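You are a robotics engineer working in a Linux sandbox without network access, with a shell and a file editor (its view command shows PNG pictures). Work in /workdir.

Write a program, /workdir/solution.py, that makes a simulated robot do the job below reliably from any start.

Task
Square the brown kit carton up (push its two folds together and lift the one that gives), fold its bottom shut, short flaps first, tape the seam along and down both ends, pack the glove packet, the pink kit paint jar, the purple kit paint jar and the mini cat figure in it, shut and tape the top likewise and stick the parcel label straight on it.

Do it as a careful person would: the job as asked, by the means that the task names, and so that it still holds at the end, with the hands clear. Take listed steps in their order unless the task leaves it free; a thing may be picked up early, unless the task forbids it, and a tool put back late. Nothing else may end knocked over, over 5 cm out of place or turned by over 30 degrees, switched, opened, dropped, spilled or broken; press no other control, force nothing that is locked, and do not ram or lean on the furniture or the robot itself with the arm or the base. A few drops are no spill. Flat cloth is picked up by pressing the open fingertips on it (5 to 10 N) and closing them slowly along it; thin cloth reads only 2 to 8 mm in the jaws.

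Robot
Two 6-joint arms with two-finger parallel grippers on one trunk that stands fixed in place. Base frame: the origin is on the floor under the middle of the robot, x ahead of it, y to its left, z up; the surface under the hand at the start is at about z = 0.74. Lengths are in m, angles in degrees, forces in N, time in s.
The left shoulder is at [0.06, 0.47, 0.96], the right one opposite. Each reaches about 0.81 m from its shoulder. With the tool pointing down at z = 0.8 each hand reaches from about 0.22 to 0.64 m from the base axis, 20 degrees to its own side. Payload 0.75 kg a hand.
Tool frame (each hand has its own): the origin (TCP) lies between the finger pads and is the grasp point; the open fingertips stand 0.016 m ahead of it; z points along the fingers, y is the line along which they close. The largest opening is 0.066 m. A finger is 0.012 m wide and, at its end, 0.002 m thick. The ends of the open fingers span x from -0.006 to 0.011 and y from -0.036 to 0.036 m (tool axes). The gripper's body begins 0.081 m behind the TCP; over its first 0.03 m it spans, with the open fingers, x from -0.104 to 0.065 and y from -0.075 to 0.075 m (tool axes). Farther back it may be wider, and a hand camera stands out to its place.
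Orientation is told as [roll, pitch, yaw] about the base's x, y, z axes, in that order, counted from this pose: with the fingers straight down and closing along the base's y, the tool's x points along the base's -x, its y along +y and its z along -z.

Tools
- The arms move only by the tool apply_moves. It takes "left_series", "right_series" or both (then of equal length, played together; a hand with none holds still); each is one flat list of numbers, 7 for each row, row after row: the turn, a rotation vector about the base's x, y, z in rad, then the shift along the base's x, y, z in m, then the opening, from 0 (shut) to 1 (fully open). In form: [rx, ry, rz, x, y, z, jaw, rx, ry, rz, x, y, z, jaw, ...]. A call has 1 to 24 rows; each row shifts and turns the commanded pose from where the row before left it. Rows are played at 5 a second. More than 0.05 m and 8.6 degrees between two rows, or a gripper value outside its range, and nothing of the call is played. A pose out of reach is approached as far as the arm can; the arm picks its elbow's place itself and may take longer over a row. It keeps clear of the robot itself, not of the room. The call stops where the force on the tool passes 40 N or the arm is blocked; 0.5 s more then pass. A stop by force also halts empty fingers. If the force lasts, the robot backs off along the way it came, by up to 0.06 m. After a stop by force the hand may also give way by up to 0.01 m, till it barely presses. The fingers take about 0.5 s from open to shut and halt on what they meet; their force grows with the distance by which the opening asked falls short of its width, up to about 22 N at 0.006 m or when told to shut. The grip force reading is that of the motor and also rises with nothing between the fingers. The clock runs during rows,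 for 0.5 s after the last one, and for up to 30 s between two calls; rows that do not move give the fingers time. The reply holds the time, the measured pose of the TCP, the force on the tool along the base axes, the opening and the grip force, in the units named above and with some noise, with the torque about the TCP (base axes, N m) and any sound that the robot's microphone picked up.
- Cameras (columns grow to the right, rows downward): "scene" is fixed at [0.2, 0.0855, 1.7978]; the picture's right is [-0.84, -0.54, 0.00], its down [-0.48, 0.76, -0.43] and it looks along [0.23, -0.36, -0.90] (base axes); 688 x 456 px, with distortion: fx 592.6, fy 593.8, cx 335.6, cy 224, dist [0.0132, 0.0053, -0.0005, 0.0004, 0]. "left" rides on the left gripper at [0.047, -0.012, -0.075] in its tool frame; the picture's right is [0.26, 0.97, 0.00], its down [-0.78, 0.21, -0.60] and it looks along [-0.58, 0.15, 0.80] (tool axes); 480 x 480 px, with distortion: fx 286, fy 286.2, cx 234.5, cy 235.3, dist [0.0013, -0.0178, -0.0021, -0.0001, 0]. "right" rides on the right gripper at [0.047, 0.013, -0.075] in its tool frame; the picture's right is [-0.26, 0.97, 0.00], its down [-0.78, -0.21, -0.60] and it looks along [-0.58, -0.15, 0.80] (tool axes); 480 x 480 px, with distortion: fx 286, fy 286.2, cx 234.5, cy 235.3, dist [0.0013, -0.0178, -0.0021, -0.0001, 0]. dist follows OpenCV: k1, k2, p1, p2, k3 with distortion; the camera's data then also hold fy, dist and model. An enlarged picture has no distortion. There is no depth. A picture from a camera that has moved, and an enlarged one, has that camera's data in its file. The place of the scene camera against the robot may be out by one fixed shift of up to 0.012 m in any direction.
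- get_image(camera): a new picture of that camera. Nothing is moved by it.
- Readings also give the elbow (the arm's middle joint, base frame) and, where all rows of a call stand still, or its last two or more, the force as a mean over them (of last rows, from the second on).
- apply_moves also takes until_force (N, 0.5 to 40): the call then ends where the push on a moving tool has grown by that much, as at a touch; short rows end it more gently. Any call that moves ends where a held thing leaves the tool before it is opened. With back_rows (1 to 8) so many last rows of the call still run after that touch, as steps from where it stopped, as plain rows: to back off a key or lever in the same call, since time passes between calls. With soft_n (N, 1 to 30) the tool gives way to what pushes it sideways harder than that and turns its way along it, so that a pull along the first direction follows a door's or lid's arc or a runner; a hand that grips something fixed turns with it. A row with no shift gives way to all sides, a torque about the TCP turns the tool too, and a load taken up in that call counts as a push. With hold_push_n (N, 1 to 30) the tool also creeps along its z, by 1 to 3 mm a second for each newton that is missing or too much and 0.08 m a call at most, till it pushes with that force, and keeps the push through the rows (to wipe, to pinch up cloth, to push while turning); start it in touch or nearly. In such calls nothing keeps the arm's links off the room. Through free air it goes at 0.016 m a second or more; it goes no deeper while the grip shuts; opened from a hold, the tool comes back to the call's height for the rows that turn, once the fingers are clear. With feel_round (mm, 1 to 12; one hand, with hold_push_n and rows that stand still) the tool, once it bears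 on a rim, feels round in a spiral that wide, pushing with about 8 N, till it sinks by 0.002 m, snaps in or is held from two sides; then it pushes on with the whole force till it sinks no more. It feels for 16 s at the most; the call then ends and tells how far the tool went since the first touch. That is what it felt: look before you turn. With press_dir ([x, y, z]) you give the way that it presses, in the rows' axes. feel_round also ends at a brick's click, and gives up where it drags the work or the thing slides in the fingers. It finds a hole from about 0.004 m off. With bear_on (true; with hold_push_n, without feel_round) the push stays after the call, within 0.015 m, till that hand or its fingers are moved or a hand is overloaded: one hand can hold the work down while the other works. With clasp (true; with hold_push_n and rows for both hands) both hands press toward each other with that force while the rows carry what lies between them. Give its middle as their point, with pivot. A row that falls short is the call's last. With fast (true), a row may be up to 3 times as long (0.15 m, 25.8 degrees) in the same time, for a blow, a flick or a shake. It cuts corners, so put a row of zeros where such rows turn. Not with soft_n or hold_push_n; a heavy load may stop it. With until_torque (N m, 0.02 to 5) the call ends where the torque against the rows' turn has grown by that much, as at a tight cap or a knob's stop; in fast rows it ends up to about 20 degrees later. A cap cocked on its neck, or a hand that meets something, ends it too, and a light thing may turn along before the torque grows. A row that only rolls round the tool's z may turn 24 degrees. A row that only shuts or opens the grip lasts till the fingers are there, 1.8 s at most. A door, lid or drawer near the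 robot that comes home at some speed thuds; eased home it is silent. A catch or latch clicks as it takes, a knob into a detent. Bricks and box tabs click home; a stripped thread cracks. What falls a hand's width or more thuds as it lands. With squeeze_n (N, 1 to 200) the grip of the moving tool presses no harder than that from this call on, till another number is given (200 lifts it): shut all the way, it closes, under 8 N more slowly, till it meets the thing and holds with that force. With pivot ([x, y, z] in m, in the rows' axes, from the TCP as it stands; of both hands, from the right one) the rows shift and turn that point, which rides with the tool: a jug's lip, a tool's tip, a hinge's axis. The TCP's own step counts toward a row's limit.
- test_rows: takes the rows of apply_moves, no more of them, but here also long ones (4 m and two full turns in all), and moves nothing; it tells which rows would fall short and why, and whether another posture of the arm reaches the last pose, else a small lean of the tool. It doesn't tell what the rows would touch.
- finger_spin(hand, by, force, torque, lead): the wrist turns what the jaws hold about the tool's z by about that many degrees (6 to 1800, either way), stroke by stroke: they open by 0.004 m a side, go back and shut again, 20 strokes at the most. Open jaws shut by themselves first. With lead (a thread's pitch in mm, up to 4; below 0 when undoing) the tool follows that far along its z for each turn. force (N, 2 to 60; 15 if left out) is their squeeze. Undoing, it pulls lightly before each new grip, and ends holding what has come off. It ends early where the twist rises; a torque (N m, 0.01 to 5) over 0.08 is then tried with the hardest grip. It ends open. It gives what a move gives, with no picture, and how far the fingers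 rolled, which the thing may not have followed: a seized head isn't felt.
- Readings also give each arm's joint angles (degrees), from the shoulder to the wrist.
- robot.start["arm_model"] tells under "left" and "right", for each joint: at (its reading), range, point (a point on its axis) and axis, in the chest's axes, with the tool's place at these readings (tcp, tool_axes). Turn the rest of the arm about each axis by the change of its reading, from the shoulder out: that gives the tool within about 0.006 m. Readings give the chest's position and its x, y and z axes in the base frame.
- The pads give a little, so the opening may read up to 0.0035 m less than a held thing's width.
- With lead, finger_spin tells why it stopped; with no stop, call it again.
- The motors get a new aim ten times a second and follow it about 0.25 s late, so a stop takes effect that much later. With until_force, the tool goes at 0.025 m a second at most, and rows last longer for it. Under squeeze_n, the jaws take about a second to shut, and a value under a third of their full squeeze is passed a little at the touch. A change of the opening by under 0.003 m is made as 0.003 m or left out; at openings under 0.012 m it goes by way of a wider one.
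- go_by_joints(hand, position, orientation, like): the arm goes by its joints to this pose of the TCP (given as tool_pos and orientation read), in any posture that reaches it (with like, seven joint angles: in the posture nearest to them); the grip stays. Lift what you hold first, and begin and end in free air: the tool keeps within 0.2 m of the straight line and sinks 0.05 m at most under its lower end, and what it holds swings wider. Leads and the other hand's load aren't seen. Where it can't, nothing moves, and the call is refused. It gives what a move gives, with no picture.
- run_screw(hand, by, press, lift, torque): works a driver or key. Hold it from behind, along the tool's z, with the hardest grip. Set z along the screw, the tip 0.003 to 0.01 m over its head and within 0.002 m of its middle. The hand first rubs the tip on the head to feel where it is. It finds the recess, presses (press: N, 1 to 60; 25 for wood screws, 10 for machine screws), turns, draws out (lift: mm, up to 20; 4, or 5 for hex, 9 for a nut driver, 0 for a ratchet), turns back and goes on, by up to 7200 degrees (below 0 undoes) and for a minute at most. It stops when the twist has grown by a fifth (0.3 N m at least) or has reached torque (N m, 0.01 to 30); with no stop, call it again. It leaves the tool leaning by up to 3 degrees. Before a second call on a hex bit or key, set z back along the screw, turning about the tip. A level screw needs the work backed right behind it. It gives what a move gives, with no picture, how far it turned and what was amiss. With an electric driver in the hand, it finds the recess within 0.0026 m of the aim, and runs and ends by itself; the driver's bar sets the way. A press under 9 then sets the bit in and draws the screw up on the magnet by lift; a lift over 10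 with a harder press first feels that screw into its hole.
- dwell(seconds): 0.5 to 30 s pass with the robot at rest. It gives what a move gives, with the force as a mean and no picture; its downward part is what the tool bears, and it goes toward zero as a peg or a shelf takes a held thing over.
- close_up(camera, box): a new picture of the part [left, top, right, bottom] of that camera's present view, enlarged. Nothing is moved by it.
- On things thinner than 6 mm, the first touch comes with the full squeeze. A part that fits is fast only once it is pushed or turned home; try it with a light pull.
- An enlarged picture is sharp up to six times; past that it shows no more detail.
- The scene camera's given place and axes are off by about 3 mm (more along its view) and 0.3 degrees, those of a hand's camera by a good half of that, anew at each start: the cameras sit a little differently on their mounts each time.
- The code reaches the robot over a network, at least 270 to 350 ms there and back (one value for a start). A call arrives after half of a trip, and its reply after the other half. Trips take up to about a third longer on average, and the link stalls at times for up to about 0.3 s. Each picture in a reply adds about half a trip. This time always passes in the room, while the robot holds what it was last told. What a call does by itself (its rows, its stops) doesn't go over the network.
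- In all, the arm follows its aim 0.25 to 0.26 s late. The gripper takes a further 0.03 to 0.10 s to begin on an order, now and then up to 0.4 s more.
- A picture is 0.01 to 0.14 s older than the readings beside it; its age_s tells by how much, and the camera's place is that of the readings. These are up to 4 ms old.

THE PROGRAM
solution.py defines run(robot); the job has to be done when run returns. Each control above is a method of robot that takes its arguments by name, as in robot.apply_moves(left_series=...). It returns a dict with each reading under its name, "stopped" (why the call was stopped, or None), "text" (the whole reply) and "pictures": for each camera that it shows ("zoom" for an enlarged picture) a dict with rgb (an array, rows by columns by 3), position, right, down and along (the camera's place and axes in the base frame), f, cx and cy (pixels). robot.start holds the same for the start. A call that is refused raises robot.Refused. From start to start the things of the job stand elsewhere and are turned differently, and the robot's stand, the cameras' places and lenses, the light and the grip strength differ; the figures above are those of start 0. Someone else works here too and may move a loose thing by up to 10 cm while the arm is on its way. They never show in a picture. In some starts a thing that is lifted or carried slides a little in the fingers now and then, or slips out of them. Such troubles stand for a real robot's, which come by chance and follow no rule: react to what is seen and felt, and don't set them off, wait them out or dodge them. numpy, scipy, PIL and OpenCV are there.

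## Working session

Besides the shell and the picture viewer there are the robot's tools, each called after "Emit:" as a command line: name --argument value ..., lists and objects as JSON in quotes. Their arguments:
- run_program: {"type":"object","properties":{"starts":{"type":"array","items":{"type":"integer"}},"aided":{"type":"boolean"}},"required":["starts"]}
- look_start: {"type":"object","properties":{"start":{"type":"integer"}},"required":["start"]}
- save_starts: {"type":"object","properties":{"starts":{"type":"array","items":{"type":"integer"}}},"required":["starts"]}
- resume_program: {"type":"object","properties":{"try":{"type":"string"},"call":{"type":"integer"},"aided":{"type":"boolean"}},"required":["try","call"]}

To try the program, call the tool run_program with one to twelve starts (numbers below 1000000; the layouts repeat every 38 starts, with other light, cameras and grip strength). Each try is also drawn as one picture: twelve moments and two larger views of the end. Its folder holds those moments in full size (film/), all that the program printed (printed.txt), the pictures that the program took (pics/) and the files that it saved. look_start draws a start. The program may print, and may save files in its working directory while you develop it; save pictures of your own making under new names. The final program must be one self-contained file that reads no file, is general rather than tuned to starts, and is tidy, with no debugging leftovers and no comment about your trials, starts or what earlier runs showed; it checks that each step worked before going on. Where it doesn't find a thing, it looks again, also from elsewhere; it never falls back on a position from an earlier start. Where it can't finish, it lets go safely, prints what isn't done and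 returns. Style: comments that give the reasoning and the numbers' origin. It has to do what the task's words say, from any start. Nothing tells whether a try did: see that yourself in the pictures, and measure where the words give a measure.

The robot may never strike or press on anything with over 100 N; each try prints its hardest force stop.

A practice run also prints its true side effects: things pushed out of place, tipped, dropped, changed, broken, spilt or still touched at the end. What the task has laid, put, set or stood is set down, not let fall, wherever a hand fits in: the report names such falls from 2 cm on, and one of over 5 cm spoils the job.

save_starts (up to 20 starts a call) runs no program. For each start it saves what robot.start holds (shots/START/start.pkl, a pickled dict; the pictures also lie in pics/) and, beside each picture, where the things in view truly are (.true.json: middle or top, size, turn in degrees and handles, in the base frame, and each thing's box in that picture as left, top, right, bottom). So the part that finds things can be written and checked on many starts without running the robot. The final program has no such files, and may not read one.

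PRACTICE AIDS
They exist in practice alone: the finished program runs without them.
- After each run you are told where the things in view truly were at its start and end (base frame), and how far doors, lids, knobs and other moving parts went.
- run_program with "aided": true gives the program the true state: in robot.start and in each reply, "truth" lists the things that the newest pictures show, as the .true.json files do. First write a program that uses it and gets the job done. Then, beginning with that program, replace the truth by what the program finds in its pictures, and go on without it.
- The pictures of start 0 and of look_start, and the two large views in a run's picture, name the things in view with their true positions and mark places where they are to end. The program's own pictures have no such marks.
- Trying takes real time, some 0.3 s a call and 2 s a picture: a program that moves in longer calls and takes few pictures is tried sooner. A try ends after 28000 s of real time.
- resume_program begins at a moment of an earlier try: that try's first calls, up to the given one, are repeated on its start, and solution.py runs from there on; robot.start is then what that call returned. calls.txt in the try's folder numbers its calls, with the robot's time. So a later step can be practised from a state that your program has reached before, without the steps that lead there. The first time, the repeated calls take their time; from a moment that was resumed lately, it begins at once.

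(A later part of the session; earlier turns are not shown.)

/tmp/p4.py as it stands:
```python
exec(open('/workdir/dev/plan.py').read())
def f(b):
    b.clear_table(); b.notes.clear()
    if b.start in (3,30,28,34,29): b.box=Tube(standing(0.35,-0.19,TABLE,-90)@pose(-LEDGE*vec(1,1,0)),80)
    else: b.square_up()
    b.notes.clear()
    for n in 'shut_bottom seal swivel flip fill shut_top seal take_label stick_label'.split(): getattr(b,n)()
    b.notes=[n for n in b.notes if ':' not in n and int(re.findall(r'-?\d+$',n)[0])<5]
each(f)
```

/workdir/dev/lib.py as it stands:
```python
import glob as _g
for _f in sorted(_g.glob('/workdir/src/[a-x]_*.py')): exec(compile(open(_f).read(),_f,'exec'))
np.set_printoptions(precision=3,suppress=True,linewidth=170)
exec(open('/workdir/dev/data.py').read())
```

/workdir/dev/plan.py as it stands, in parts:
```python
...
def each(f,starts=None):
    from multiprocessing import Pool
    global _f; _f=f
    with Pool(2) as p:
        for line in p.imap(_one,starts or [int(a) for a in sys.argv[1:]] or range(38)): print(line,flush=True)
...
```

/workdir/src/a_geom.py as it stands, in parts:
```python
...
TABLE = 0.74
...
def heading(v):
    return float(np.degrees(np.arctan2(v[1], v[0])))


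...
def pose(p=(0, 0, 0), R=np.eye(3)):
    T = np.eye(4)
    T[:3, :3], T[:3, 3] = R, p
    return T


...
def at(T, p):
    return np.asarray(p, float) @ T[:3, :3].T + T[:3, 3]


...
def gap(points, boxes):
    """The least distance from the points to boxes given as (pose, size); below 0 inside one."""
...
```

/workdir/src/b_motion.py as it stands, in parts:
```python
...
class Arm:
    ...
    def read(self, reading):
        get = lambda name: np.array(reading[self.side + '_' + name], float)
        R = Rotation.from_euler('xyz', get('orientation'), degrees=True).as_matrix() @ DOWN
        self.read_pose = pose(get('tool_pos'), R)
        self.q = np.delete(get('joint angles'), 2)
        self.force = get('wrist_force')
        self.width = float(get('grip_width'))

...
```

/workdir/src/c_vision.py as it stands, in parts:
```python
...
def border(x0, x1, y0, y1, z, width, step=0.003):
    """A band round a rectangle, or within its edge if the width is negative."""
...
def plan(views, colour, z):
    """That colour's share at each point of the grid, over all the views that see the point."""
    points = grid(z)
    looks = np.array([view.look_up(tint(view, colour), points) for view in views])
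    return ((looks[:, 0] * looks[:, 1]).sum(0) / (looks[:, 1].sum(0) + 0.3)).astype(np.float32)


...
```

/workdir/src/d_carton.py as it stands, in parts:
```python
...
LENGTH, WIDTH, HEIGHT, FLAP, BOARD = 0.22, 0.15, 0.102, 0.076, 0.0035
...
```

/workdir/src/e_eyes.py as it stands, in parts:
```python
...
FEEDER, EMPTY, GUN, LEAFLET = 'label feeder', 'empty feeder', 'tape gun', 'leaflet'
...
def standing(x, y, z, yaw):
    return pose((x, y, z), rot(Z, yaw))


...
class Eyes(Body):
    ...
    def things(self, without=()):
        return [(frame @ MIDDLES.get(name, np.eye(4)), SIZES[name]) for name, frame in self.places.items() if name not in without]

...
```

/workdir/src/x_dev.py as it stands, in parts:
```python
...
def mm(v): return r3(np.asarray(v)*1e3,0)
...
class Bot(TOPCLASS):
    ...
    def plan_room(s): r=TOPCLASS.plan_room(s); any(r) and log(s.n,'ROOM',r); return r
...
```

```bash
cd /workdir && cat src/k_job.py
```

```text
# ---------------------------------------------------------------- the job
# The gun reaches both ends and the seam only with the carton near one place and heading. It is
# turned over where both hands meet its long walls head on, and packed where the left hand
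# comes down into it upright.

TAPING = (0.36, -0.115, 125)
CLASP = 0.078  # how far below the shut bottom the hands hold the carton: level with its weight
LABEL_LENGTH, LABEL_SPOT = 0.114, vec(0, -0.032, BOARD)  # beside the seam, as the leaflet shows

LABEL = LOOKS[FEEDER][2][:2]
HANGING = pose(LABEL_SPOT + vec(-0.008, 0, 0.072), rot(Y, -35) @ rot(Z, 90))  # the label as it is held over its spot


class Job(Opener):
    label_hold, label_fix = None, np.eye(4)

    def short_shut(self, *names, spare=0):
        """The long flaps jam on short ones that rest at 86 degrees or less."""
        return min(self.box.flaps[name] for name in names) > 88 + spare

    def roomy_place(self, x, y, z, yaw):
        """The place for the carton nearest to this one that keeps 15 mm from the things on the table."""
        foot = border(-LENGTH / 2, LENGTH / 2, -WIDTH / 2, WIDTH / 2, TABLE + 0.03 - z, BOARD, 0.008)
        places = [standing(x - nearer, y - aside, z, yaw) for aside in np.arange(0, 0.051, 0.01) for nearer in (0, 0.012)]
        return max(places, key=lambda K: min(gap(at(K, foot), self.things()), 0.015))

    def begin_bottom(self):
        if isinstance(self.box, Tube):
            self.stand_up(self.roomy_place(max(0.335, self.front + 0.065), -0.07, UPSIDE_DOWN, 92))
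        else:
            self.pinch('right', 'left')
        if self.box.flaps['near'] < 30:
            # Pushed next to the wall that is held, the first flap squares the carton instead of shearing it.
            self.box.frame = self.box.frame @ pose(-X * sin(self.box.skew) * WIDTH / 2)
            self.box.skew = 0
            # The held flap is bent outward, or the short one would jam on it as the carton gives.
            self.move({'right': self.box.hinge('left', -8) @ inv(self.box.hinge('left', self.box.flaps['left'])) @ self.right.goal})
            self.box.flaps['left'] = -8
            self.fold('left', 'near', [0, 15, 30, 45, 60, 75, 90, 100], 0.063, (15, 5), -0.055 * Y)
        self.fold_short('left', 'near', 162, -0.03 * Y)
        self.let_go('right')
        self.box.flaps['left'] = 0

    def shut_bottom(self):
        def far():
            self.pinch('left', 'right', leans=(-24, -12, -34))
            self.fold_short('right', 'far', 157)
            self.let_go('left')

        # The first flap comes back up by 10 degrees when the second one is pressed in.
        self.insist(self.begin_bottom, lambda: isinstance(self.box, Box) and self.short_shut('near', spare=8), 'a short bottom flap does not stay shut')
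        self.insist(far, lambda: self.short_shut('far'), 'a short bottom flap does not stay shut')

    def station(self, z):
        """The place for taping, as near the middle as the things on the table let the carton turn."""
        x, ring = max(TAPING[0], self.front + 0.09), 0.142 * RING
        places = [standing(x - nearer, TAPING[1] - aside, z, TAPING[2]) for aside in (0, 0.015, 0.03, 0.05) for nearer in (0, 0.015)]
        return max(places, key=lambda K: min(gap(ring + (*K[:2, 3], TABLE + 0.03), self.things()), 0.01))

    def tape_end(self, station):
        def step():
            self.place_box(station, within=0.04)
            self.take_gun()
            if not (self.seam_taped() and laid):
                self.tape()
                laid.append(True)
            self.return_gun()

        laid = []
        self.insist(step, lambda: self.seam_taped() and laid and self.gun_home is None, 'the tape does not hold', 4)

    def seal(self):
        """The gun only works up the end that is far from the left arm. So the carton is turned
        round after one strip, and a second one laps over the first."""
        station = self.station(self.box.frame[2, 3])
        self.insist(lambda: (self.place_box(station), self.fold_long()), lambda: min(self.box.flaps[name] for name in LONG) > 37,
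                    'the long flaps do not fold', **dict.fromkeys(LONG, range(-70, 80, 4)))
        self.tape_end(station)
        self.box.frame = self.box.frame @ pose(R=rot(Z, 180))
        self.tape_end(station)

    def clasp(self, side, frame, pitch, off):
        """The open tool with its fingertips on a long wall; frame lies between the two hands."""
        out = SIDES[side][0]
        return frame @ fingers(out * (WIDTH / 2 + BOARD + off), -out * cos(pitch) - Z * sin(pitch), X if side == 'left' else -X)

    def flip_stations(self, frame):
        """The frames between the hands as the carton goes over, each with the fingers' pitch. They
        always point down by 12 degrees at the table, to keep the hands off it, and never by more."""
        start = frame @ pose(-CLASP * Z)
        (x, y), yaw = frame[:2, 3], heading(frame[:3, 0])
        middle = standing(x + 0.02, y, 0.92, yaw)
        end = standing(x + 0.01, y, UPRIGHT - HEIGHT + CLASP + 0.008, yaw) @ pose(R=rot(Y, 180))
        rolls = [(middle @ pose(R=rot(Y, roll)), 12 * cos(roll)) for roll in range(0, 181, 15)]
        return [(start, 12), (shifted(start, 0.02 * Z), 12)] + rolls + [(end, -12)]

    def approach(self, side, frame):
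        return [self.clasp(side, frame @ pose((rise - CLASP) * Z), 12, 0.02) for rise in (0.07, 0)]

    def flip_room(self, frame):
        stations = self.flip_stations(frame)
        paths = {side: self.approach(side, frame) + [self.clasp(side, *station, 0) for station in stations[3::3]]
                 + [self.clasp(side, *stations[-1], 0.03)] for side in HANDS}
        return min(self.rate(side, [path], self.things(), 0.06)[0] for side, path in paths.items())

    def swivel(self):
        def step():
            places = [standing(x, y, UPSIDE_DOWN, yaw) for yaw in (178, 190) for x in (0.38, 0.36, 0.34) for y in (-0.12, -0.14)]
            if max(map(self.flip_room, places)) < 0.008:
                self.park_gun()
            self.slide_box(max(places, key=lambda K: min(self.flip_room(K), 0.015)))

        self.insist(step, lambda: abs(wrap(heading(self.box.frame[:3, 0]) - 184)) < 16 and self.flip_room(self.box.frame) > 0.004,
                    'there is no room to turn the carton over', 5)

    def flip(self):
        stations = self.flip_stations(self.box.frame)
        for side in HANDS:
            self.travel(side, self.approach(side, self.box.frame)[0], self.around(), 0.06)
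        self.move({side: self.approach(side, self.box.frame)[1] for side in HANDS})
        self.settle(*HANDS)
        self.move({side: self.clasp(side, *stations[0], -0.009) for side in HANDS}, speed=0.04)
        self.move({side: [self.clasp(side, *station, -0.009) for station in stations[1:]] for side in HANDS}, speed=0.08, turn=25)
        self.lower(HANDS, 2.5, 0.02)
        self.move({side: self.clasp(side, shifted(stations[-1][0], -0.006 * Z), -12, 0.03) for side in HANDS}, speed=0.04)
        self.box = Box(standing(*stations[-1][0][:2, 3], UPRIGHT, heading(self.box.frame[:3, 0])))
        self.find_box()

    def fill(self):
        self.insist(self.splay, lambda: max(self.box.flaps[name] for name in LONG) < -35, 'the long flaps do not hang outward',
                    **dict.fromkeys(LONG, range(-72, 5, 4)))
        taping = self.station(UPRIGHT)
        self.place_box(taping, self.roomy_place(max(0.315, self.front + 0.055), -0.035, UPRIGHT, 90))
        self.pack()
        self.place_box(taping)

    def shut_top(self):
        def step():
            self.pinch('left', 'left')
            for name in ('far', 'near'):
                if not self.short_shut(name):
                    self.fold_short('right', name, 152)
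            self.let_go('left')

        self.insist(step, lambda: self.short_shut('far', 'near'), 'a short top flap does not stay shut')

    def on_label(self, frame, tilt, sign, aside, hanging):
        """The left tool on the free end of a label that runs along the frame's y. A hanging label
        follows the pads, so the fingers are then turned aside within their plane."""
        T = frame @ fingers(0 * X, Y * cos(tilt) - Z * sin(tilt), sign * Z)
        return turned(T, sign * T[:3, 1] if hanging else Z, aside, frame[:3, 3])

    def take_label(self):
        """Peels the label off by the end that juts out, and holds it over the carton."""
        def path(*way):
            T = self.on_label(self.places[FEEDER] @ pose((0, 0.016 - LABEL_LENGTH / 2, 0)), *way, False)
            peeled = shifted(T, 0.06 * (Z - self.places[FEEDER][:3, 1]))
            return [shifted(peeled, 0.08 * Z), peeled, shifted(T, -0.045 * T[:3, 2]), T]

        def can_lay(way):  # also if the label should turn in the fingers
            self.label_hold = way[1:]
            return all(self.can_lay(pose(R=rot(Z, turn))) for turn in (-5, 5, 0))

        for attempt in range(5):
            groups = [list(filter(can_lay, product((20, 30), (1, -1), [aside]))) for aside in (0, -20, 20, -40, 40, -60)]
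            if not attempt and max(self.rate('left', [path(*way) for way in group], self.around([FEEDER]), 0.025)[0] for group in groups) < 0.004:
                self.place_box(self.station(UPRIGHT), within=0.012)
                continue
            way = self.prefer('left', path, groups, self.around([FEEDER]), 0.025)
            self.travel('left', path(*way)[2], self.around(), 0.025)
            if self.check_place(None, FEEDER) is None:
                continue
            lifted, peeled, before, grip = path(*way)
            self.move({'left': before})
            self.settle('left')
            self.descend('left', grip, 0.04)
            self.grip('left', 0, rest=3, squeeze_n=200)
            self.move({'left': peeled}, speed=0.04)
            self.move({'left': lifted})
            self.label_hold = way[1:]
            self.left.load = at(inv(self.laying(32, 20, up=0.04)) @ self.box.frame @ HANGING, rectangle(-0.04, 0.04, -0.06, 0.06, 0, 0.012))
            self.travel('left', self.laying(32, 20, up=0.04), self.around())
            feeder = self.places[FEEDER][:3, 3]
            if self.match(FEEDER, [self.look_down(feeder, 0.13)], feeder, 0.02)[0] < SURE[FEEDER]:
                self.places[EMPTY] = self.places.pop(FEEDER)
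                return
            self.left.load = np.zeros((0, 3))
        raise Trouble('the label does not come off its feeder')

    def laying(self, angle, tilt, radius=0.096, up=0.0, back=0.0):
        """The left tool with the label rising at that angle from where its far end belongs."""
        tip = LABEL_SPOT + vec(radius * cos(angle) + back - LABEL_LENGTH / 2, 0, radius * sin(angle) + 0.003 + up)
        return self.on_label(self.box.frame @ self.label_fix @ standing(*tip, 90), tilt, *self.label_hold, True)

    def can_lay(self, fix):
        """Adopts this correction of the hand's poses over the carton, and tells whether they are reached."""
        self.label_fix = fix
        poses = [self.laying(32, 20, up=0.04), self.laying(1, 26), self.laying(1, 26, up=0.03, back=0.09)]
        return self.rate('left', [poses], self.things())[0] > 0.002

    def find_label(self, view, near):
        score = lambda T: likeness([view], LABEL, T)[0]
        offsets = product(*[np.arange(-0.024, 0.025, 0.006)] * 2, range(-20, 21, 5))
        label = refine(score, max((slid(near, p) for p in offsets), key=score), 3)
        return score(label), label

    def aim_label(self):
        """The label may have turned in the fingers, and the carton may have been moved."""
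        for _ in range(3):
            self.settle('left')
            view, frame, fix = self.look_down(self.box.frame[:3, 3], 0.22), self.box.frame, self.label_fix
            score, label = self.find_label(view, frame @ HANGING)
            sight = self.sight(view)
            box = sight.fit([self.box], {})
            if sight.believes(box) and sight.score(box) > sight.score(self.box) + 0.3:
                self.box = box
            if score > 0.35:  # its place along the carton hardly matters, and depends on how it hangs
                miss = inv(HANGING) @ inv(frame) @ label
                label = frame @ HANGING @ pose(miss[:3, 3] * X, miss[:3, :3])
                wanted = HANGING @ inv(label) @ frame @ fix
                any(self.can_lay(between(fix, wanted, share)) for share in (1, 0.6, 0.3, 0))
            T = self.laying(32, 20, up=0.04)
            if norm((T - self.left.goal)[:3, 3]) < 0.003 and norm(turn_between(T, self.left.goal)) < 0.025:
                return
            self.travel('left', T, self.around())

    def stick_label(self):
        """The label hangs by 35 degrees, so its far end touches first and it is laid down about that.
        The right hand holds it while the left one draws its finger from the glue, and presses it on."""
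        def dab(lean, aside, turn, x, rise):
            return self.box.frame @ fingers(LABEL_SPOT + vec(x, 0, rise), -(Z + Y * tan(lean) - X * tan(aside)), rot(Z, turn) @ X)

        self.aim_label()
        self.settle('left')
        self.left.load = np.zeros((0, 3))
        self.move({'left': [self.laying(*step) for step in ((32, 20, 0.094), (20, 22, 0.095), (10, 24), (1, 26))]}, speed=0.035)
        way = self.best('right', lambda *way: [dab(*way, -0.02, 0.04), dab(*way, -0.02, 0.015)],
                        product((10, 25, 35), (0, 15, 30), range(0, 360, 45)), self.around(LONG))
        self.travel('right', dab(*way, -0.02, 0.03), self.around(), 0)
        self.settle('right')
        self.move({'right': dab(*way, -0.02, -0.008)}, speed=0.04)
        self.grip('left', 0.012, rest=2)
        self.move({'left': [self.laying(1, 26, up=0.007, back=back) for back in (0.012, 0.03)]}, speed=0.02)
        self.move({'left': self.laying(1, 26, up=0.03, back=0.09)})
        presses = [(x, rise) for x in (0.015, 0.045, -0.045) for rise in (0.015, -0.008, 0.015)]
        self.move({'right': [dab(*way, *spot) for spot in [(-0.02, 0.015)] + presses + [(-0.045, 0.05)]]}, speed=0.04)
        self.find_box()
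        self.check_label()

    def check_label(self):
        spot = self.box.frame @ standing(*LABEL_SPOT, 90)
        score, label = self.find_label(self.overview, spot)
        if score < 0.25 or abs(wrap(heading(label[:3, 0]) - heading(spot[:3, 0]))) > 6:
            raise Trouble('the label is not seen to lie straight on the carton')

    def give_up(self):
        """Sets down what the hands hold and takes them out of the way, as far as that can be done."""
        def set_down():
            for side, arm in self.arms.items():
                if len(arm.load) and (side == 'left' or self.gun_home is None):
                    self.lower([side], 2, 0.25)
                    self.release(side, OPENING)

        for step in (set_down, self.withdraw, self.put_back, lambda: self.go_home(*HANDS)):
            with suppress(Exception):
                step()


def run(robot):
    job = Job(robot)
    stages = [('finding the things', [job.survey]),
              ('squaring the carton up', [job.make_room, job.square_up]),
              ('folding its bottom shut', [job.shut_bottom]),
              ('taping the bottom', [job.seal]),
              ('packing the four things', [job.swivel, job.flip, job.fill]),
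              ('shutting and taping the top', [job.shut_top, job.seal]),
              ('sticking the label on straight', [job.take_label, job.stick_label]),
              ('putting back what was moved aside', [job.put_back])]
    for done, (_, steps) in enumerate(stages):
        try:
            for step in steps:
                step()
        except Exception as trouble:  # whatever the cause, the hands have to let go
            job.give_up()
            print(f"Stopped: {trouble}. Not done: {', '.join(name for name, _ in stages[done:])}.")
            return
    print('The carton is packed, taped and labelled.')
```

```bash
cd /workdir && cat dev/p4.py dev/plan.py dev/p8.py && cat src/h_pack.py
```

```text
exec(open('/workdir/dev/plan.py').read())
def f(b):
    b.make_room(); b.square_up(); b.notes.clear()
    for n in 'shut_bottom seal swivel flip fill shut_top seal take_label stick_label put_back'.split(): getattr(b,n)()
    b.notes=[n for n in b.notes if n[:2]=='L:' or ':' not in n and int(re.findall(r'-?\d+$',n)[0])<5]
each(f)
"""kinematic stand-in: Dry(start) has the true layout and perfect arms"""
exec(open('/workdir/dev/lib.py').read())
import sys,traceback,copy
DB=pickle.load(open('/workdir/dev/db.pkl','rb')); FRICTION[:]=0; SAG[:]=0
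class Fake:
    class Refused(Exception): pass
    def __init__(s,start):
        s.start=pickle.load(open(f'/workdir/shots/{start}/start.pkl','rb')); s.rd=dict(s.start); s.n=s.rows=0; s.cmd={}; s.hold=0.002
        for h in HANDS: s.put(h,HOME[h]); s.start.update({k:v for k,v in s.rd.items() if k!='pictures'})
    def put(s,h,T):
        q=ik(h,T); s.cmd[h]=T
        if q is not None: s.rd[h+'_joint angles']=list(np.insert(q,2,0))
        s.rd[h+'_tool_pos']=list(T[:3,3]); s.rd[h+'_orientation']=Rotation.from_matrix(T[:3,:3]@DOWN.T).as_euler('xyz',degrees=True)
    def reply(s): s.n+=1; return dict(s.rd,text='',stopped=None,pictures={})
    def apply_moves(s,left_series=None,right_series=None,**k):
        s.rows+=len(left_series or right_series)//7
        for h,r in (('left',left_series),('right',right_series)):
            if r:
                T=s.cmd[h]
                for row in np.reshape(r,(-1,7)): T=pose(T[:3,3]+row[3:6],Rotation.from_rotvec(row[:3]).as_matrix()@T[:3,:3])
                s.put(h,T); s.rd[h+'_grip_width']=max(row[6]*0.066,s.hold if 'squeeze_n' in k or s.rd[h+'_grip_width']==s.hold else 0)
        return s.reply()
    def __getattr__(s,n): return lambda **k:s.reply()
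class Dry(TOPCLASS):
    def __init__(s,start):
        F=Fake(start); st=pickle.load(open(f'/workdir/shots/{start}/start.pkl','rb')); R=copy.copy(F.start)
        s.mk=None; F.start=st; TOPCLASS.__init__(s,F)
        for h in HANDS: s.arms[h].read(F.rd); s.arms[h].restart()
        d=DB[start]; s.places=dict(d['places']); s.box=Tube(d['flat']); s.front,s.left_edge=d['edges'] or (0.25,0.42)
        s.places.setdefault(LEAFLET,standing(0.68,-0.25,TABLE,0)); s.places.setdefault(GUN,standing(0.52,-0.64,0.769,5)); s.notes=[]; s.start=start
    def ck(s,n): pass
    def lower(s,sides,*a,**k): return s.arms[list(sides)[0]].tcp[2,3]-0.006
    def pin_ledge(s,w,h): K=s.box.frame; TOPCLASS.pin_ledge(s,w,h); s.box.frame=K; return 0
    def roll(s,face,along,slope,off):
        TOPCLASS.roll(s,face,along,slope,off); return ['rip'] if off<0 else []
    def check_label(s): pass
    def aim_label(s): s.notes.append(f'L:{s.label_hold}')
    def sight_gun(s): return 1
    def match(s,*a,**k): return 0,None
    def look_down(s,*a): pass
    def seam_taped(s): return True
    def feel_table(s,*a): TOPCLASS.feel_table(s,*a); return 0
    def check_place(s,side,name): return np.eye(4)
    def report(s,t): raise
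    def unbend(s,st,fl,*a):
        TOPCLASS.unbend(s,st,fl,*a)
    def check_pinch(s,side): pass
    def find_box(s,*a,**k): s.go_home(*HANDS); return True
    def find_again(s,name): raise Trouble('find again '+name)
    def rate(s,*a,**k): s.found=TOPCLASS.rate(s,*a,**k); return s.found
    def best(s,side,make,*a,**k):
        o=TOPCLASS.best(s,side,make,*a,**k); s.rate(side,[make(*o)],*a[1:4]); s.notes.append(f"{sys._getframe(1).f_code.co_name[:6]}.{side[0]}{s.found[0]*1e3:.0f}"); s.way=o; return o
    def pick(s,side,name,T):
        s.robot.hold=SIZES[name][1]; s.notes.append(f"{side[0]}:{name[:3]}{np.degrees(np.arccos(min(1,-T[2,2]))):.0f}"); return TOPCLASS.pick(s,side,name,T)
    def take_gun(s): s.robot.hold=0.022; TOPCLASS.take_gun(s)
    def return_gun(s): TOPCLASS.return_gun(s); s.robot.hold=0.002
    def release(s,*a): s.robot.hold=0.002; return TOPCLASS.release(s,*a)
def each(f,starts=None):
    from multiprocessing import Pool
    global _f; _f=f
    with Pool(2) as p:
        for line in p.imap(_one,starts or [int(a) for a in sys.argv[1:]] or range(38)): print(line,flush=True)
def _one(start):
    b=Dry(start); t0=time.time()
    try: r=_f(b) or ''
    except Trouble as e: r=f'TROUBLE {e} in '+'>'.join(f.name for f in traceback.extract_tb(e.__traceback__)[2:])
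    return f"{start} {' '.join(b.notes)} {r} [{b.robot.n} calls {b.robot.rows} rows {time.time()-t0:.0f}s]"
def why(b,side,path,boxes,width=0.0):
    arm=b.arms[side]; out=[]
    for T in path:
        q=arm.joints_for(T)
        if q is None: out.append('ik'); continue
        R=b.room(side,[],width); pts=at(T,R.points); g=[gap(pts,[x]) for x in boxes]; k=int(np.argmin(g))
        w=R.points[np.argmin([gap(p[None],[boxes[k]]) for p in pts])]
        out.append(f"s{slack(side,q)*1e3:.0f} a{R.clearance(q)*1e3:.0f} g{g[k]*1e3:.0f}#{k-len(boxes)}{mm(w)} q{r3(q,0)}")
    return '\n   '.join(out)
def from_ck(run,name):
    b=Dry(int(run.split('start')[1])%38); st=thaw(pickle.load(open(f'/workdir/runs/{run}/ck_{name}.pkl','rb')))
    for k in ('box','places','front','left_edge','homes'): setattr(b,k,st[k])
    for h in HANDS:
        a=b.arms[h]; s=st['arms'][h]; a.zero,a.base=s.zero,s.base; b.robot.put(h,fk(h,s.aim)); b.robot.rd[h+'_grip_width']=s.width; a.read(b.robot.rd); a.restart(); a.jaw=s.jaw
    return b
exec(open('/workdir/dev/plan.py').read())
def f(b):
    S=[]; sl=b.slide; pr=b.plan_room
    def slide(spots,goal,rise=0): S.append(len(spots)); sl(spots,goal,rise)
    def plan_room(): r=pr(); S.append(r); return r
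    b.slide=slide; b.plan_room=plan_room; b.make_room(); b.square_up(); G=b.box.frame
    b.notes=[n for n in b.notes if 'push' in n or ':' in n and int(re.findall(r'-?\d+$',n)[0])>30]
    return f"{S} {mm(b.plan_opening(Tube(G))[0])}/{mm(b.swing_room(G))} {mm(at(G,LEDGE)[:2])} h{heading(G[:3,0]):.0f}"
each(f)
# ---------------------------------------------------------------- packing
# The short flaps sweep through both ends of the carton when they are pressed in. Only the flat
# packet may lie there; the jars and the cat stand in a row across the middle. The packet goes
# in tilted by 15 degrees, which keeps the hand's rail off the short flap above it.

FLOOR = -HEIGHT - 0.0005  # in the middle; the short flaps raise it by a board at the ends
# The places are those for a packet at the near end; the row keeps 9 mm away from it.
PLACES = {
    PACKET: [pose((0.046, y, FLOOR + BOARD + 0.0195), rot(Y, -15) @ rot(Z, 90)) for y in (0.012, -0.012)],
    PINK: [pose((-0.009, 0.047, FLOOR + 0.025), rot(Z, yaw)) for yaw in (90, 70, 110)],
    PURPLE: [pose((-0.009, -0.047, FLOOR + 0.025), rot(Z, yaw)) for yaw in (90, 70, 110)],
    CAT: [pose((-0.004, 0, FLOOR + 0.0385))]}
# How far over its middle each is held, and the squeeze in N; the packet is of thin card.
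HOLDS = {PACKET: (0.013, 7), PINK: (0.019, 14), PURPLE: (0.019, 14), CAT: (0.0275, 10)}
PARKED = 0.17  # the work on the carton stays to the right of this y


class Packer(Folder):
    def plan_carry(self, side, name, goals, exact):
        """The tool's poses at both ends and the goal, for the best way to bring a thing to one of
        these goals; None if there is none. Only the packet has to be gripped in one direction."""
        frame, size, boxes = self.places[name], SIZES[name], self.around([name])
        yaws = (0, 180) if name == PACKET or name == CAT and exact else range(0, 360, 10)
        leans = (0, 8, -8, 16, -16, 24, -24) + (34, -34, 44, -44, 54, -54, 62, -62) * (not exact)
        if toppled(frame):  # the hand takes it aslant and leans the other way to stand it up
            yaws, leans = (90, 270), (45, -45, 35, -35, 55, -55, 65, -65) * (not exact)
        picks = [frame @ pose(R=rot(Z, yaw)) for yaw in yaws]
        puts = [goal @ pose(R=rot(Z, yaw)) for goal in goals for yaw in ((0, 180) if exact else range(0, 360, 30))]
        plans = []
        for lean in leans:
            way, height = rot(Y, lean) @ -Z, HOLDS[name][0]
            spot = (height - 0.01) * Z - 0.009 * way if toppled(frame) else (height + (1e-4 * abs(lean) if abs(lean) < 50 else -0.004)) * Z
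            hold = tool(spot, way, Y)
            rate = lambda frames, rise, width: self.rate(side, [[shifted(K @ hold, rise * Z), K @ hold] for K in frames], boxes, width)
            room, pick = rate(picks, 0.07, OPENING if len(yaws) > 2 else min(size[1] + 0.018, OPENING))
            if room > 0.003:
                room_there, put = rate(puts, 0.1, size[1] + 0.008)
                if room_there > 0.003:
                    goal = puts[put] @ inv(picks[pick]) @ frame
                    plans.append((min(room, room_there, 0.0095) - 1e-4 * abs(lean), picks[pick] @ hold, puts[put] @ hold, goal))
                    if min(room, room_there) >= 0.0095:
                        break
        return max(plans, key=lambda plan: plan[0])[1:] if plans else None

    def descend(self, side, T, speed=0.08):
        """Goes straight to T from a settled pose, and tells whether nothing was in the way."""
        free = self.move({side: T}, speed=speed) and norm(self.arms[side].lag) < 0.009
        if free:
            self.settle(side, tries=2)
        return free

    def pick(self, side, name, T):
        """Takes a thing with the tool at T, as corrected by a last look, and tells whether it has it."""
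        arm, size = self.arms[side], SIZES[name]
        self.travel(side, shifted(T, 0.07 * Z), self.around(), OPENING if size[1] > 0.04 else 0.056)
        self.settle(side)
        correction = self.check_place(side, name)
        if correction is None or arm.joints_for(correction @ T, 0.002) is None or arm.joints_for(shifted(correction @ T, 0.07 * Z), 0.002) is None:
            return False
        T = correction @ T
        self.move({side: shifted(T, 0.045 * Z)})
        self.settle(side)
        if self.descend(side, T):
            self.grip(side, 0, rest=3, squeeze_n=HOLDS[name][1])
            if abs(arm.width - size[1]) < 0.011 and self.shift(side, 0.07 * Z) and arm.width > 0.02:
                arm.load = at(inv(T) @ self.places.pop(name), box_points(size))
                return True
        self.release(side, OPENING)
        self.find_again(name)
        return False

    def rise_clear(self, side):
        """Lifts the load over its neighbours, as the arm sags when it sets out sideways."""
        arm = self.arms[side]
        heights = [(self.room(side, self.around()).clearance(q), rise) for rise in (0, 0.02, 0.04)
                   for q in [arm.joints_for(shifted(arm.goal, rise * Z), 0.002)] if q is not None]
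        rise = max(heights, key=lambda height: min(height[0], 0.025) - 0.1 * height[1], default=(0, 0))[1]
        return not rise or self.shift(side, rise * Z)

    def release(self, side, width):
        """The fingers open wide only when they are over the neighbours, before the hand goes up."""
        arm = self.arms[side]
        arm.load = np.zeros((0, 3))
        self.grip(side, min(arm.width + 0.011, width), rest=2)
        self.shift(side, 0.007 * Z)
        self.grip(side, width)
        self.shift(side, 0.11 * Z if arm.goal[2, 3] < 0.83 else 0.03 * Z)

    def carry(self, side, name, plan, aside=0 * X):
        """Tries to bring a thing to its goal, and tells whether it was set down there. Where
        something is in the way, it tries again that much aside."""
        arm, start, (pick, put, goal) = self.arms[side], self.places[name], plan
        if not self.pick(side, name, pick):
            return False
        above = shifted(put, (0.115 if self.boxed(goal) else 0.06) * Z)
        try:
            held = self.rise_clear(side) and self.travel(side, above, self.around())
        except Trouble:  # it goes back to where it came from
            held, above, put, goal = True, arm.goal, pick, start
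        if held:
            for k in range(3):
                self.settle(side)
                held = self.descend(side, shifted(put, k * aside + 0.01 * Z))
                if held or arm.width < 0.02 or k == 2:
                    break
                self.move({side: shifted(above, (k + 1) * aside)}, speed=0.08)
            held = held and self.move({side: shifted(put, k * aside - 0.001 * Z)}, speed=0.03)
        held = held and arm.width > 0.02
        self.places[name] = standing(*(goal if held else arm.tcp)[:2, 3], TABLE + SIZES[name][2] / 2,
                                     heading(goal[:3, 0]) * (name in (PACKET, CAT)))
        self.release(side, min(max(arm.width, 0.03) + 0.02, OPENING))
        if not held:
            self.find_again(name)
        return held

    def boxed(self, frame):
        return isinstance(self.box, Box) and (np.abs(at(inv(self.box.frame), frame[:3, 3]))[:2] < (LENGTH / 2, WIDTH / 2)).all()

    def plan_parking(self, side, name, reserved=()):
        """A way to a spot that lies on the table and leaves a finger's room round the thing: on the
        left, or for the right hand in the middle, from where the left one takes it on."""
        xs = np.arange(0.28, 0.61, 0.012)
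        xs, ys = (xs, np.arange(0.45, PARKED + 0.005, -0.012)) if side == 'left' else (xs[:9:2], np.arange(0.04, -0.09, -0.02))
        others, reach = self.around([name]) + list(reserved), max(SIZES[name][:2]) / 2
        spots = [pose((x, y, TABLE + SIZES[name][2] / 2)) for y in ys for x in xs
                 if min(x - self.front, self.left_edge - y) > reach + 0.014
                 and gap(vec(x, y, TABLE + 0.005)[None], others) > reach + 0.028]
        return self.plan_carry(side, name, spots[:5], False)

    def clear_table(self, reserved):
        """Parks the things to pack on the left, out of the carton's way and clear of these boxes."""
        def in_way(name):
            return self.places[name][1, 3] < PARKED or gap(at(self.places[name], box_points(SIZES[name])), reserved) < 0.015

        for _ in range(16):
            names = sorted(filter(in_way, HOLDS), key=lambda name: -self.places[name][1, 3])
            plans = ((side, name, self.plan_parking(side, name, reserved)) for side in HANDS for name in (names if side == 'left' else names[::-1]))
            side, name, plan = next((choice for choice in plans if choice[2]), (None,) * 3)
            if not names:
                return
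            if plan is None:
                break
            self.carry(side, name, plan)
            if side == 'right' or self.places[name][1, 3] < PARKED:
                self.go_home(side)
        raise Trouble('the table cannot be cleared for the carton')

    def pack(self):
        ends = [self.box.frame @ pose(R=rot(Z, turn)) for turn in (180, 0)]
        for name, places in PLACES.items():
            for _ in range(7):
                # What can't be gripped as it has to go in is first put where it can. What has
                # slipped into the carton is taken up again, as it may lie in the flaps' way.
                plan = (self.plan_carry('left', name, [end @ place for end in ends for place in places], True)
                        or self.plan_parking('left', name))
                if plan is None or self.carry('left', name, plan, -0.004 * ends[0][:3, 0]) and self.boxed(self.places[name]):
                    break
            if not self.boxed(self.places[name]):
                raise Trouble(f'the {name} cannot be put in')
            ends = [max(ends, key=lambda end: at(inv(end), self.places[name][:3, 3])[0])]
            del self.places[name]
```

```bash
cd /workdir && cat src/g_fold.py
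```

```text
# ---------------------------------------------------------------- folding
# A crease springs back by up to 58 degrees. A short flap therefore stays shut only if it has
# been pressed far into the carton; the long ones can't be, and are held until they are taped.

LONG = {'left': 'left', 'right': 'right'}  # which hand takes which flap
SHORT = {'left': 'near', 'right': 'far'}
PINCH = 0.044  # how far from its crease a flap is held
# Spots on the top at which the carton is slid: in the corners, where two walls bear, or near the
# edges of long flaps that stand half open.
CORNER_SPOTS, EDGE_SPOTS = ([vec(sx * x, sy * y, BOARD) for sx in (1, -1) for sy in (1, -1)] for x, y in ((0.095, 0.06), (0.097, 0.03)))
LEFT_REACH = 0.61  # from the left shoulder, with the fingertip pointing down


class Folder(Watcher):
    def insist(self, step, done, fault, tries=3, **swings):
        """Does a step until the carton is seen to be as wanted. If the step breaks off, the hands
        let go, and it begins anew from what is then seen."""
        for _ in range(tries):
            if done():
                return
            try:
                step()
            except Trouble as trouble:
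                self.report(f'Trying again, as {trouble}.')
                self.withdraw()
            self.find_box(**swings)
        if not done():
            raise Trouble(fault)

    def report(self, text):
        print(text)

    def withdraw(self):
        """Frees the empty hands from the carton, and puts the gun back."""
        for side, arm in self.arms.items():
            if not len(arm.load) and norm(arm.goal - self.homes[side]) > 0.001:
                self.let_go(side)

    def pinch(self, side, name, later=(), leans=(0, 12, -12, 24, -24, 34, -34, 44, -44), beside=None):
        """Takes a flap from above, in a way that allows the carton these later poses."""
        hinge = self.box.hinge(name, self.box.flaps[name])

        def path(lean, tilt, sign):
            T = hinge @ pose((0, BOARD / 2, PINCH), rot(X, -tilt)) @ fingers(0 * X, tan(lean) * X - Z, sign * Y)
            return [shifted(T, 0.05 * hinge[:3, 2]), T] + [K @ inv(self.box.frame) @ T for K in self.way_through(later)]

        # The carton moves with the hand, so only the first two poses have to keep clear of it.
        reached = lambda way: self.rate(side, [path(*way)], self.things(), beside=[self.homes[OTHER[side]]])[0] > 0.004
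        groups = [filter(reached, product(leans, [tilt], (1, -1))) for tilt in (0, 12)]
        way = self.prefer(side, lambda *way: path(*way)[:2], groups, self.around([name]), 0.04, beside)
        above, T = path(*way)[:2]
        self.travel(side, above, self.around(), 0.04)
        self.settle(side)
        self.move({side: T}, speed=0.08)
        self.grip(side, 0, rest=2, squeeze_n=200)
        self.box.frame = shifted(self.box.frame, -PINCH * sin(way[1]) * hinge[:3, 1] * (1, 1, 0))  # tilted pads tilt the flap
        self.check_pinch(side)

    def check_pinch(self, side):
        if not 0.0015 < self.arms[side].width < 0.007:
            raise Trouble(f'the {side} hand does not hold the flap')

    def let_go(self, *sides):
        self.play({}, jaws=dict.fromkeys(sides, 0.04), rest=1)
        self.back_off(*sides, by=0.06, astride=True)

    def way_through(self, stations):
        return [between(A, B, k / 3) for A, B in zip([self.box.frame, *stations], stations) for k in range(1, 4)]

    def drag(self, sides, stations):
        """Slides the carton through these poses by the flaps that are pinched."""
        frames = self.way_through(stations)
        holds = {side: inv(self.box.frame) @ self.arms[side].goal for side in sides}
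        self.move({side: [K @ hold for K in frames] for side, hold in holds.items()}, speed=0.07, turn=25)
        self.box.frame = frames[-1]
        for side in sides:
            self.check_pinch(side)

    def slide(self, spots, goal, rise=0.0):
        """Slides the carton to the goal under fingertips that press on these spots of its top, which
        may stand higher by rise. Only their ends grip well, so they lean by 18 degrees at the most.
        A hand that works alone is open, as the carton would swivel under a single point."""
        frames, width = [between(self.box.frame, goal, k / 6) for k in range(7)], OPENING * (len(spots) == 1)
        middle, rise, paths = at(frames[3], np.mean(list(spots.values()), 0)), rise + 0.03, {}
        for side, spot in spots.items():
            tips = np.array([at(K, spot) for K in frames])
            outward = unit((tips[3] - SHOULDER[side]) * (1, 1, 0))
            path = lambda lean, turn, rise=0: [fingers(tip + rise * Z, outward * sin(lean) - Z * cos(lean), rot(Z, turn) @ outward) for tip in tips]
            # The hand is widest toward its -x, which is kept away from the other hand.
            ways = [way for way in product((0, 10, 18), range(0, 360, 30)) for T in path(*way)[:1]
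                    if T[:3, 0] @ (middle - tips[3]) > -1e-6 and abs(T[2, 1]) * width < 1e-6]
            beside = [shifted(T, rise * Z) for T in paths['left'][2:5]] if paths else [self.homes[OTHER[side]]]
            paths[side] = path(*self.best(side, lambda *way: path(*way, rise)[::3], ways, self.things(), width, beside))
        for side, path in paths.items():
            self.travel(side, shifted(path[0], rise * Z), self.around(), width)
        self.settle(*spots)
        self.move({side: shifted(path[0], 0.006 * Z) for side, path in paths.items()}, speed=0.08)
        self.lower(spots, 4.5, 0.03)
        paths = {side: [shifted(T, Z * (self.arms[side].goal - path[0])[2, 3]) for T in path[1:]] for side, path in paths.items()}
        self.move(paths, speed=0.05, turn=20)
        # The arms trail their aim, and the pads give by 3 mm.
        beyond = {side: 0.003 * unit((path[-1] - path[-2])[:3, 3] + 1e-9) - self.arms[side].lag * vec(1, 1, 0) for side, path in paths.items()}
        self.move({side: shifted(path[-1], beyond[side]) for side, path in paths.items()}, speed=0.05)
        self.move({side: shifted(path[-1], (0.015 + rise) * Z) for side, path in paths.items()}, speed=0.08)
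        self.box.frame = goal

    def slide_box(self, goal):
        """Slides the standing carton to the goal, but turns it only as far as the left hand can follow."""
        start, turn = self.box.frame, np.degrees(norm(turn_between(self.box.frame, goal)))
        spots, rise = (CORNER_SPOTS, 0) if min(self.box.flaps[name] for name in LONG) > 75 else (EDGE_SPOTS, 0.04)

        def leg(spot, share):
            end = pose(goal[:3, 3], between(start, goal, share)[:3, :3])
            reach = max(norm((at(between(start, end, k / 3), spot) - SHOULDER['left'])[:2]) for k in range(4))
            return share * turn - 5000 * max(reach - LEFT_REACH, 0) - 10 * reach, spot, end

        shares = np.linspace(0, min(100 / (turn + 1e-9), 1), 21)
        _, spot, end = max((leg(spot, share) for spot in spots for share in shares), key=lambda leg: leg[0])
        self.slide({'left': spot, 'right': spot * (-1, -1, 1)}, end, rise)

    def off_place(self, goal):
        """How far the carton's corners are from where they should be."""
        corners = CORNERS * (LENGTH, WIDTH, 0)
        return np.linalg.norm(at(self.box.frame, corners) - at(goal, corners), axis=1).max()

    def place_box(self, *stations, within=0.025):
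        """With an upright short flap in either hand the carton follows exactly, also when it is
        full. Once they are folded, one hand takes it by a long flap, and after that it is slid."""
        def step():
            if max(self.box.flaps[name] for name in LONG) > 30:
                return self.slide_box(stations[-1])
            hands = SHORT if max(self.box.flaps[name] for name in SHORT.values()) < 30 else {'right': 'right'}
            if 'left' not in hands and self.box.flaps['right'] < -30:  # the right hand can't get outside that
                hands = {'left': 'left'}
            way = stations if self.off_place(stations[-1]) > 0.08 else stations[-1:]
            for side, name in hands.items():
                self.pinch(side, name, way)
            self.drag(hands, way)
            self.let_go(*hands)

        self.insist(step, lambda: self.off_place(stations[-1]) < within, 'the carton cannot be brought to its place', 7)

    def plan_stroke(self, side, name, angles, radius, leans, along=0 * X, inside=False, leeway=0.0, beside=None, upright=False):
        """The poses in which shut fingers turn a flap through these angles, after one that is clear of it.

        A fingertip doesn't slide on the board, so it follows the arc of one point of the flap.
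        leans gives how far the finger leans outward at the first and at the last angle."""
        axes, out = self.box.frame[:3, :3], SIDES[name][0]

        def poses(more, aside, turn, over, some=angles[::3] + angles[-1:]):
            path = []
            for angle in some:
                share = np.clip((angle - angles[0]) / (angles[-1] - angles[0]) * 1.4 - 0.4, 0, 1)
                lean = leans[0] + more + share * (leans[1] - leans[0] - more)
                # A flap that hangs outward meets the finger's flank, 25 degrees off its axis, with its
                # edge. That has to slide up the flank, or its friction lifts the carton.
                flank = 0 if inside else max(25 - lean - angle, 0)
                edge = (FLAP - radius) * (1 - 0.25 * sin(flank))
                tip = self.box.on_flap(name, angle, FLAP - edge * cos(flank), np.cross(out, Z) @ along + leeway * np.tanh(over),
                                       -BOARD if inside else edge * sin(flank))
                down = Z + out * tan(lean) + np.cross(out, Z) * tan(aside)
                path.append(fingers(tip, -axes @ down, axes @ rot(Z, turn) @ X))
            offs = [(0, -0.02, 0.035), (0, -0.02, 0)] if inside else [(0, 0.03, 0)]
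            return [shifted(path[0], self.box.hinge(name, max(angles[0], 0))[:3, :3] @ off) for off in offs] + path

        options = product((0, 10), (0, 8, -8) if upright else (0, 15, -15, 30, -30, 40, -40), range(0, 360, 45), [0])
        boxes = self.around(LONG if name in LONG else [name])
        return poses(*self.best(side, poses, options, boxes, 0, beside, (0, 0 if upright else 4, 10, 0.3)), angles)

    def bend(self, strokes, holder=None):
        for side, stroke in strokes.items():
            self.travel(side, stroke[0], self.around(), 0)
        self.settle(*strokes)
        paths = {side: stroke[1:] + stroke[-1:] for side, stroke in strokes.items()}
        if not holder:
            self.trace(paths)
        elif not self.trace({**paths, holder: [self.arms[holder].tcp] * len(stroke)}, give_up=0.03):
            raise Trouble('the carton gives way instead of its flap')

    def unbend(self, strokes, flaps, seconds=8):
        """Holds the flaps till their creases have set, and lets them spring back against the fingers."""
        self.call('dwell', seconds=seconds)
        for side, name in flaps.items():
            _, out, up = at(inv(self.box.hinge(name, 0)) @ self.arms[side].tcp, (0.003, 0, 0.016))
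            angle = wrap(heading([up, -out]) + np.degrees(BOARD / np.hypot(out, up)) - 30) + 30
            self.box.flaps[name] = np.sign(angle) * (abs(angle) - 17) / 1.445  # measured on these creases
        self.move({side: stroke[:-1][-5:][::-2] for side, stroke in strokes.items()}, speed=0.08)
        self.back_off(*strokes, by=0.02)

    def fold(self, side, name, *how, **more):
        strokes = {side: self.plan_stroke(side, name, *how, **more)}
        self.bend(strokes)
        self.unbend(strokes, {side: name})

    def fold_short(self, side, name, last, along=0 * X):
        # The finger leans outward to clear the upright flap's edge, and ends upright inside.
        first = min(self.box.flaps[name] - 5, 60)
        angles = [angle for angle in (0, 15, 30, 42, 54, 64, 72, 80, 88, 100, 115, 130, 142, last) if angle > first - 8]
        self.fold(side, name, angles, 0.046, (15, -8), along, leeway=0.03 - 0.6 * norm(along))

    def fold_long(self):
        """The carton is too light to stay put. So the left hand holds its flap while the right one
        folds its own, and that fingertip, upright, then keeps the carton down for the left hand."""
        strokes = {}
        for side, radius, lean, along in (('left', 0.055, 32, 0.03), ('right', 0.052, 10, 0.003)):
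            first = self.box.flaps[side] - 2
            angles = list(np.linspace(first, 90, max(int((90 - first) / 14), 2) + 2))
            strokes[side] = self.plan_stroke(side, side, angles, radius, (25 - min(first, 0) / 3, lean), along * X,
                                             beside=strokes.get('left', [self.homes['right']])[-3:], upright=side == 'right')
        holder = 'left' if max(self.box.flaps[name] for name in LONG) < 30 else None
        if holder:
            self.pinch('left', 'left', beside=strokes['right'])
            # A flap that hangs outward is pushed upward at first, which tips the carton unless
            # the crease of the other one bears against that.
            angle = self.box.flaps['left']
            brace = [self.box.hinge('left', angle + more) @ inv(self.box.hinge('left', angle)) @ self.left.goal for more in (0, 10, 20, 30)]
            if angle < -35 and self.rate('left', [brace], self.things(), beside=strokes['right'])[0] > 0.003:
                self.move({'left': brace}, speed=0.05, turn=20)
        self.bend({'right': strokes['right']}, holder)
        self.lower(['right'], 5, 0.012)
        self.box.flaps['right'] = 90
        if holder:
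            self.let_go('left')
        self.bend({'left': strokes['left']})
        # The fingers go back no farther than the flaps follow, lest they hook the edges.
        for side, seconds in (('left', 8), ('right', 0.5)):
            self.unbend({side: strokes[side][-4:]}, {side: side}, seconds)

    def splay(self):
        """The hand is wider than the carton, so the long flaps have to hang outward. Both hands
        pull against each other."""
        strokes = {}
        for side in HANDS:
            strokes[side] = self.plan_stroke(side, side, [0, -20, -40, -60, -80, -98], 0.06, (15, 20), inside=True, beside=strokes.get('left'))
        self.bend(strokes)
        self.unbend(strokes, LONG)
```

```bash
cd /workdir && cat > /tmp/q1.py <<'E'
exec(open('/workdir/dev/plan.py').read())
def f(b):
    F=b.places[FEEDER]; out=f"front {b.front:.3f} feeder {mm(F[:2,3])} h{heading(F[:3,0]):.0f} left {b.left_edge:.2f} plan {b.plan_room()}"
    foot = border(-LENGTH / 2, LENGTH / 2, -WIDTH / 2, WIDTH / 2, TABLE + 0.03, BOARD, 0.008)
    for push in (0,0.035,0.07,0.1,0.135,0.17):
        P=b.places; b.places={LEAFLET:P[LEAFLET],GUN:P[GUN],FEEDER:F@pose(-push*X)}
        g=lambda x,y,yaw:mm(gap(at(standing(x,y,0,yaw),foot),b.things()))
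        out+=f"\n   {push}: stand "+str([g(max(0.335,b.front+0.065)-n,-0.07-a,92) for a,n in ((0,0),(0,0.012),(0.02,0.012))])+" pack "+str([g(max(0.315,b.front+0.055)-n,-0.035-a,90) for a,n in ((0,0),(0,0.012),(0.02,0.012))])
        b.places=P
    return out
each(f)
E
OMP_NUM_THREADS=1 python3 /tmp/q1.py 29 30 31 10 19
```

```text
29  front 0.224 feeder [431, 119] h-93 left 0.46 plan (0, 0)
   0: stand [16, 17, 37] pack [-16, -9, 5]
   0.035: stand [51, 52, 72] pack [19, 20, 40]
   0.07: stand [86, 87, 100] pack [54, 55, 75]
   0.1: stand [100, 100, 100] pack [84, 85, 100]
   0.135: stand [100, 100, 100] pack [100, 100, 100]
   0.17: stand [100, 100, 100] pack [100, 100, 100] [0 calls 0 rows 4s]
30  front 0.228 feeder [474, 6] h-58 left 0.37 plan (0.1, 0)
   0: stand [-11, -2, 0] pack [2, 13, 13]
   0.035: stand [-21, -11, 0] pack [-11, -3, -2]
   0.07: stand [-21, -11, 0] pack [-24, -14, -4]
   0.1: stand [-21, -11, 0] pack [-24, -14, -4]
   0.135: stand [-2, -4, 15] pack [-24, -14, -4]
   0.17: stand [25, 25, 45] pack [-4, -5, 12] [0 calls 0 rows 15s]
31  front 0.228 feeder [427, 132] h-81 left 0.36 plan (0, 0)
   0: stand [20, 20, 40] pack [-11, -2, 7]
   0.035: stand [55, 55, 75] pack [21, 22, 42]
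   0.07: stand [90, 89, 100] pack [56, 56, 76]
   0.1: stand [100, 100, 100] pack [86, 86, 100]
   0.135: stand [100, 100, 100] pack [100, 100, 100]
   0.17: stand [100, 100, 100] pack [100, 100, 100] [0 calls 0 rows 4s]
10  front 0.272 feeder [585, 148] h-68 left 0.42 plan (0, 0)
   0: stand [100, 100, 100] pack [100, 100, 100]
   0.035: stand [100, 100, 100] pack [100, 100, 100]
   0.07: stand [100, 100, 100] pack [100, 100, 100]
   0.1: stand [100, 100, 100] pack [100, 100, 100]
   0.135: stand [100, 100, 100] pack [100, 100, 100]
   0.17: stand [100, 100, 100] pack [100, 100, 100] [0 calls 0 rows 0s]
19  front 0.272 feeder [594, 95] h-90 left 0.42 plan (0, 0)
   0: stand [100, 100, 100] pack [100, 100, 100]
   0.035: stand [100, 100, 100] pack [100, 100, 100]
   0.07: stand [100, 100, 100] pack [100, 100, 100]
   0.1: stand [100, 100, 100] pack [100, 100, 100]
   0.135: stand [100, 100, 100] pack [100, 100, 100]
   0.17: stand [100, 100, 100] pack [100, 100, 100] [0 calls 0 rows 1s]
```

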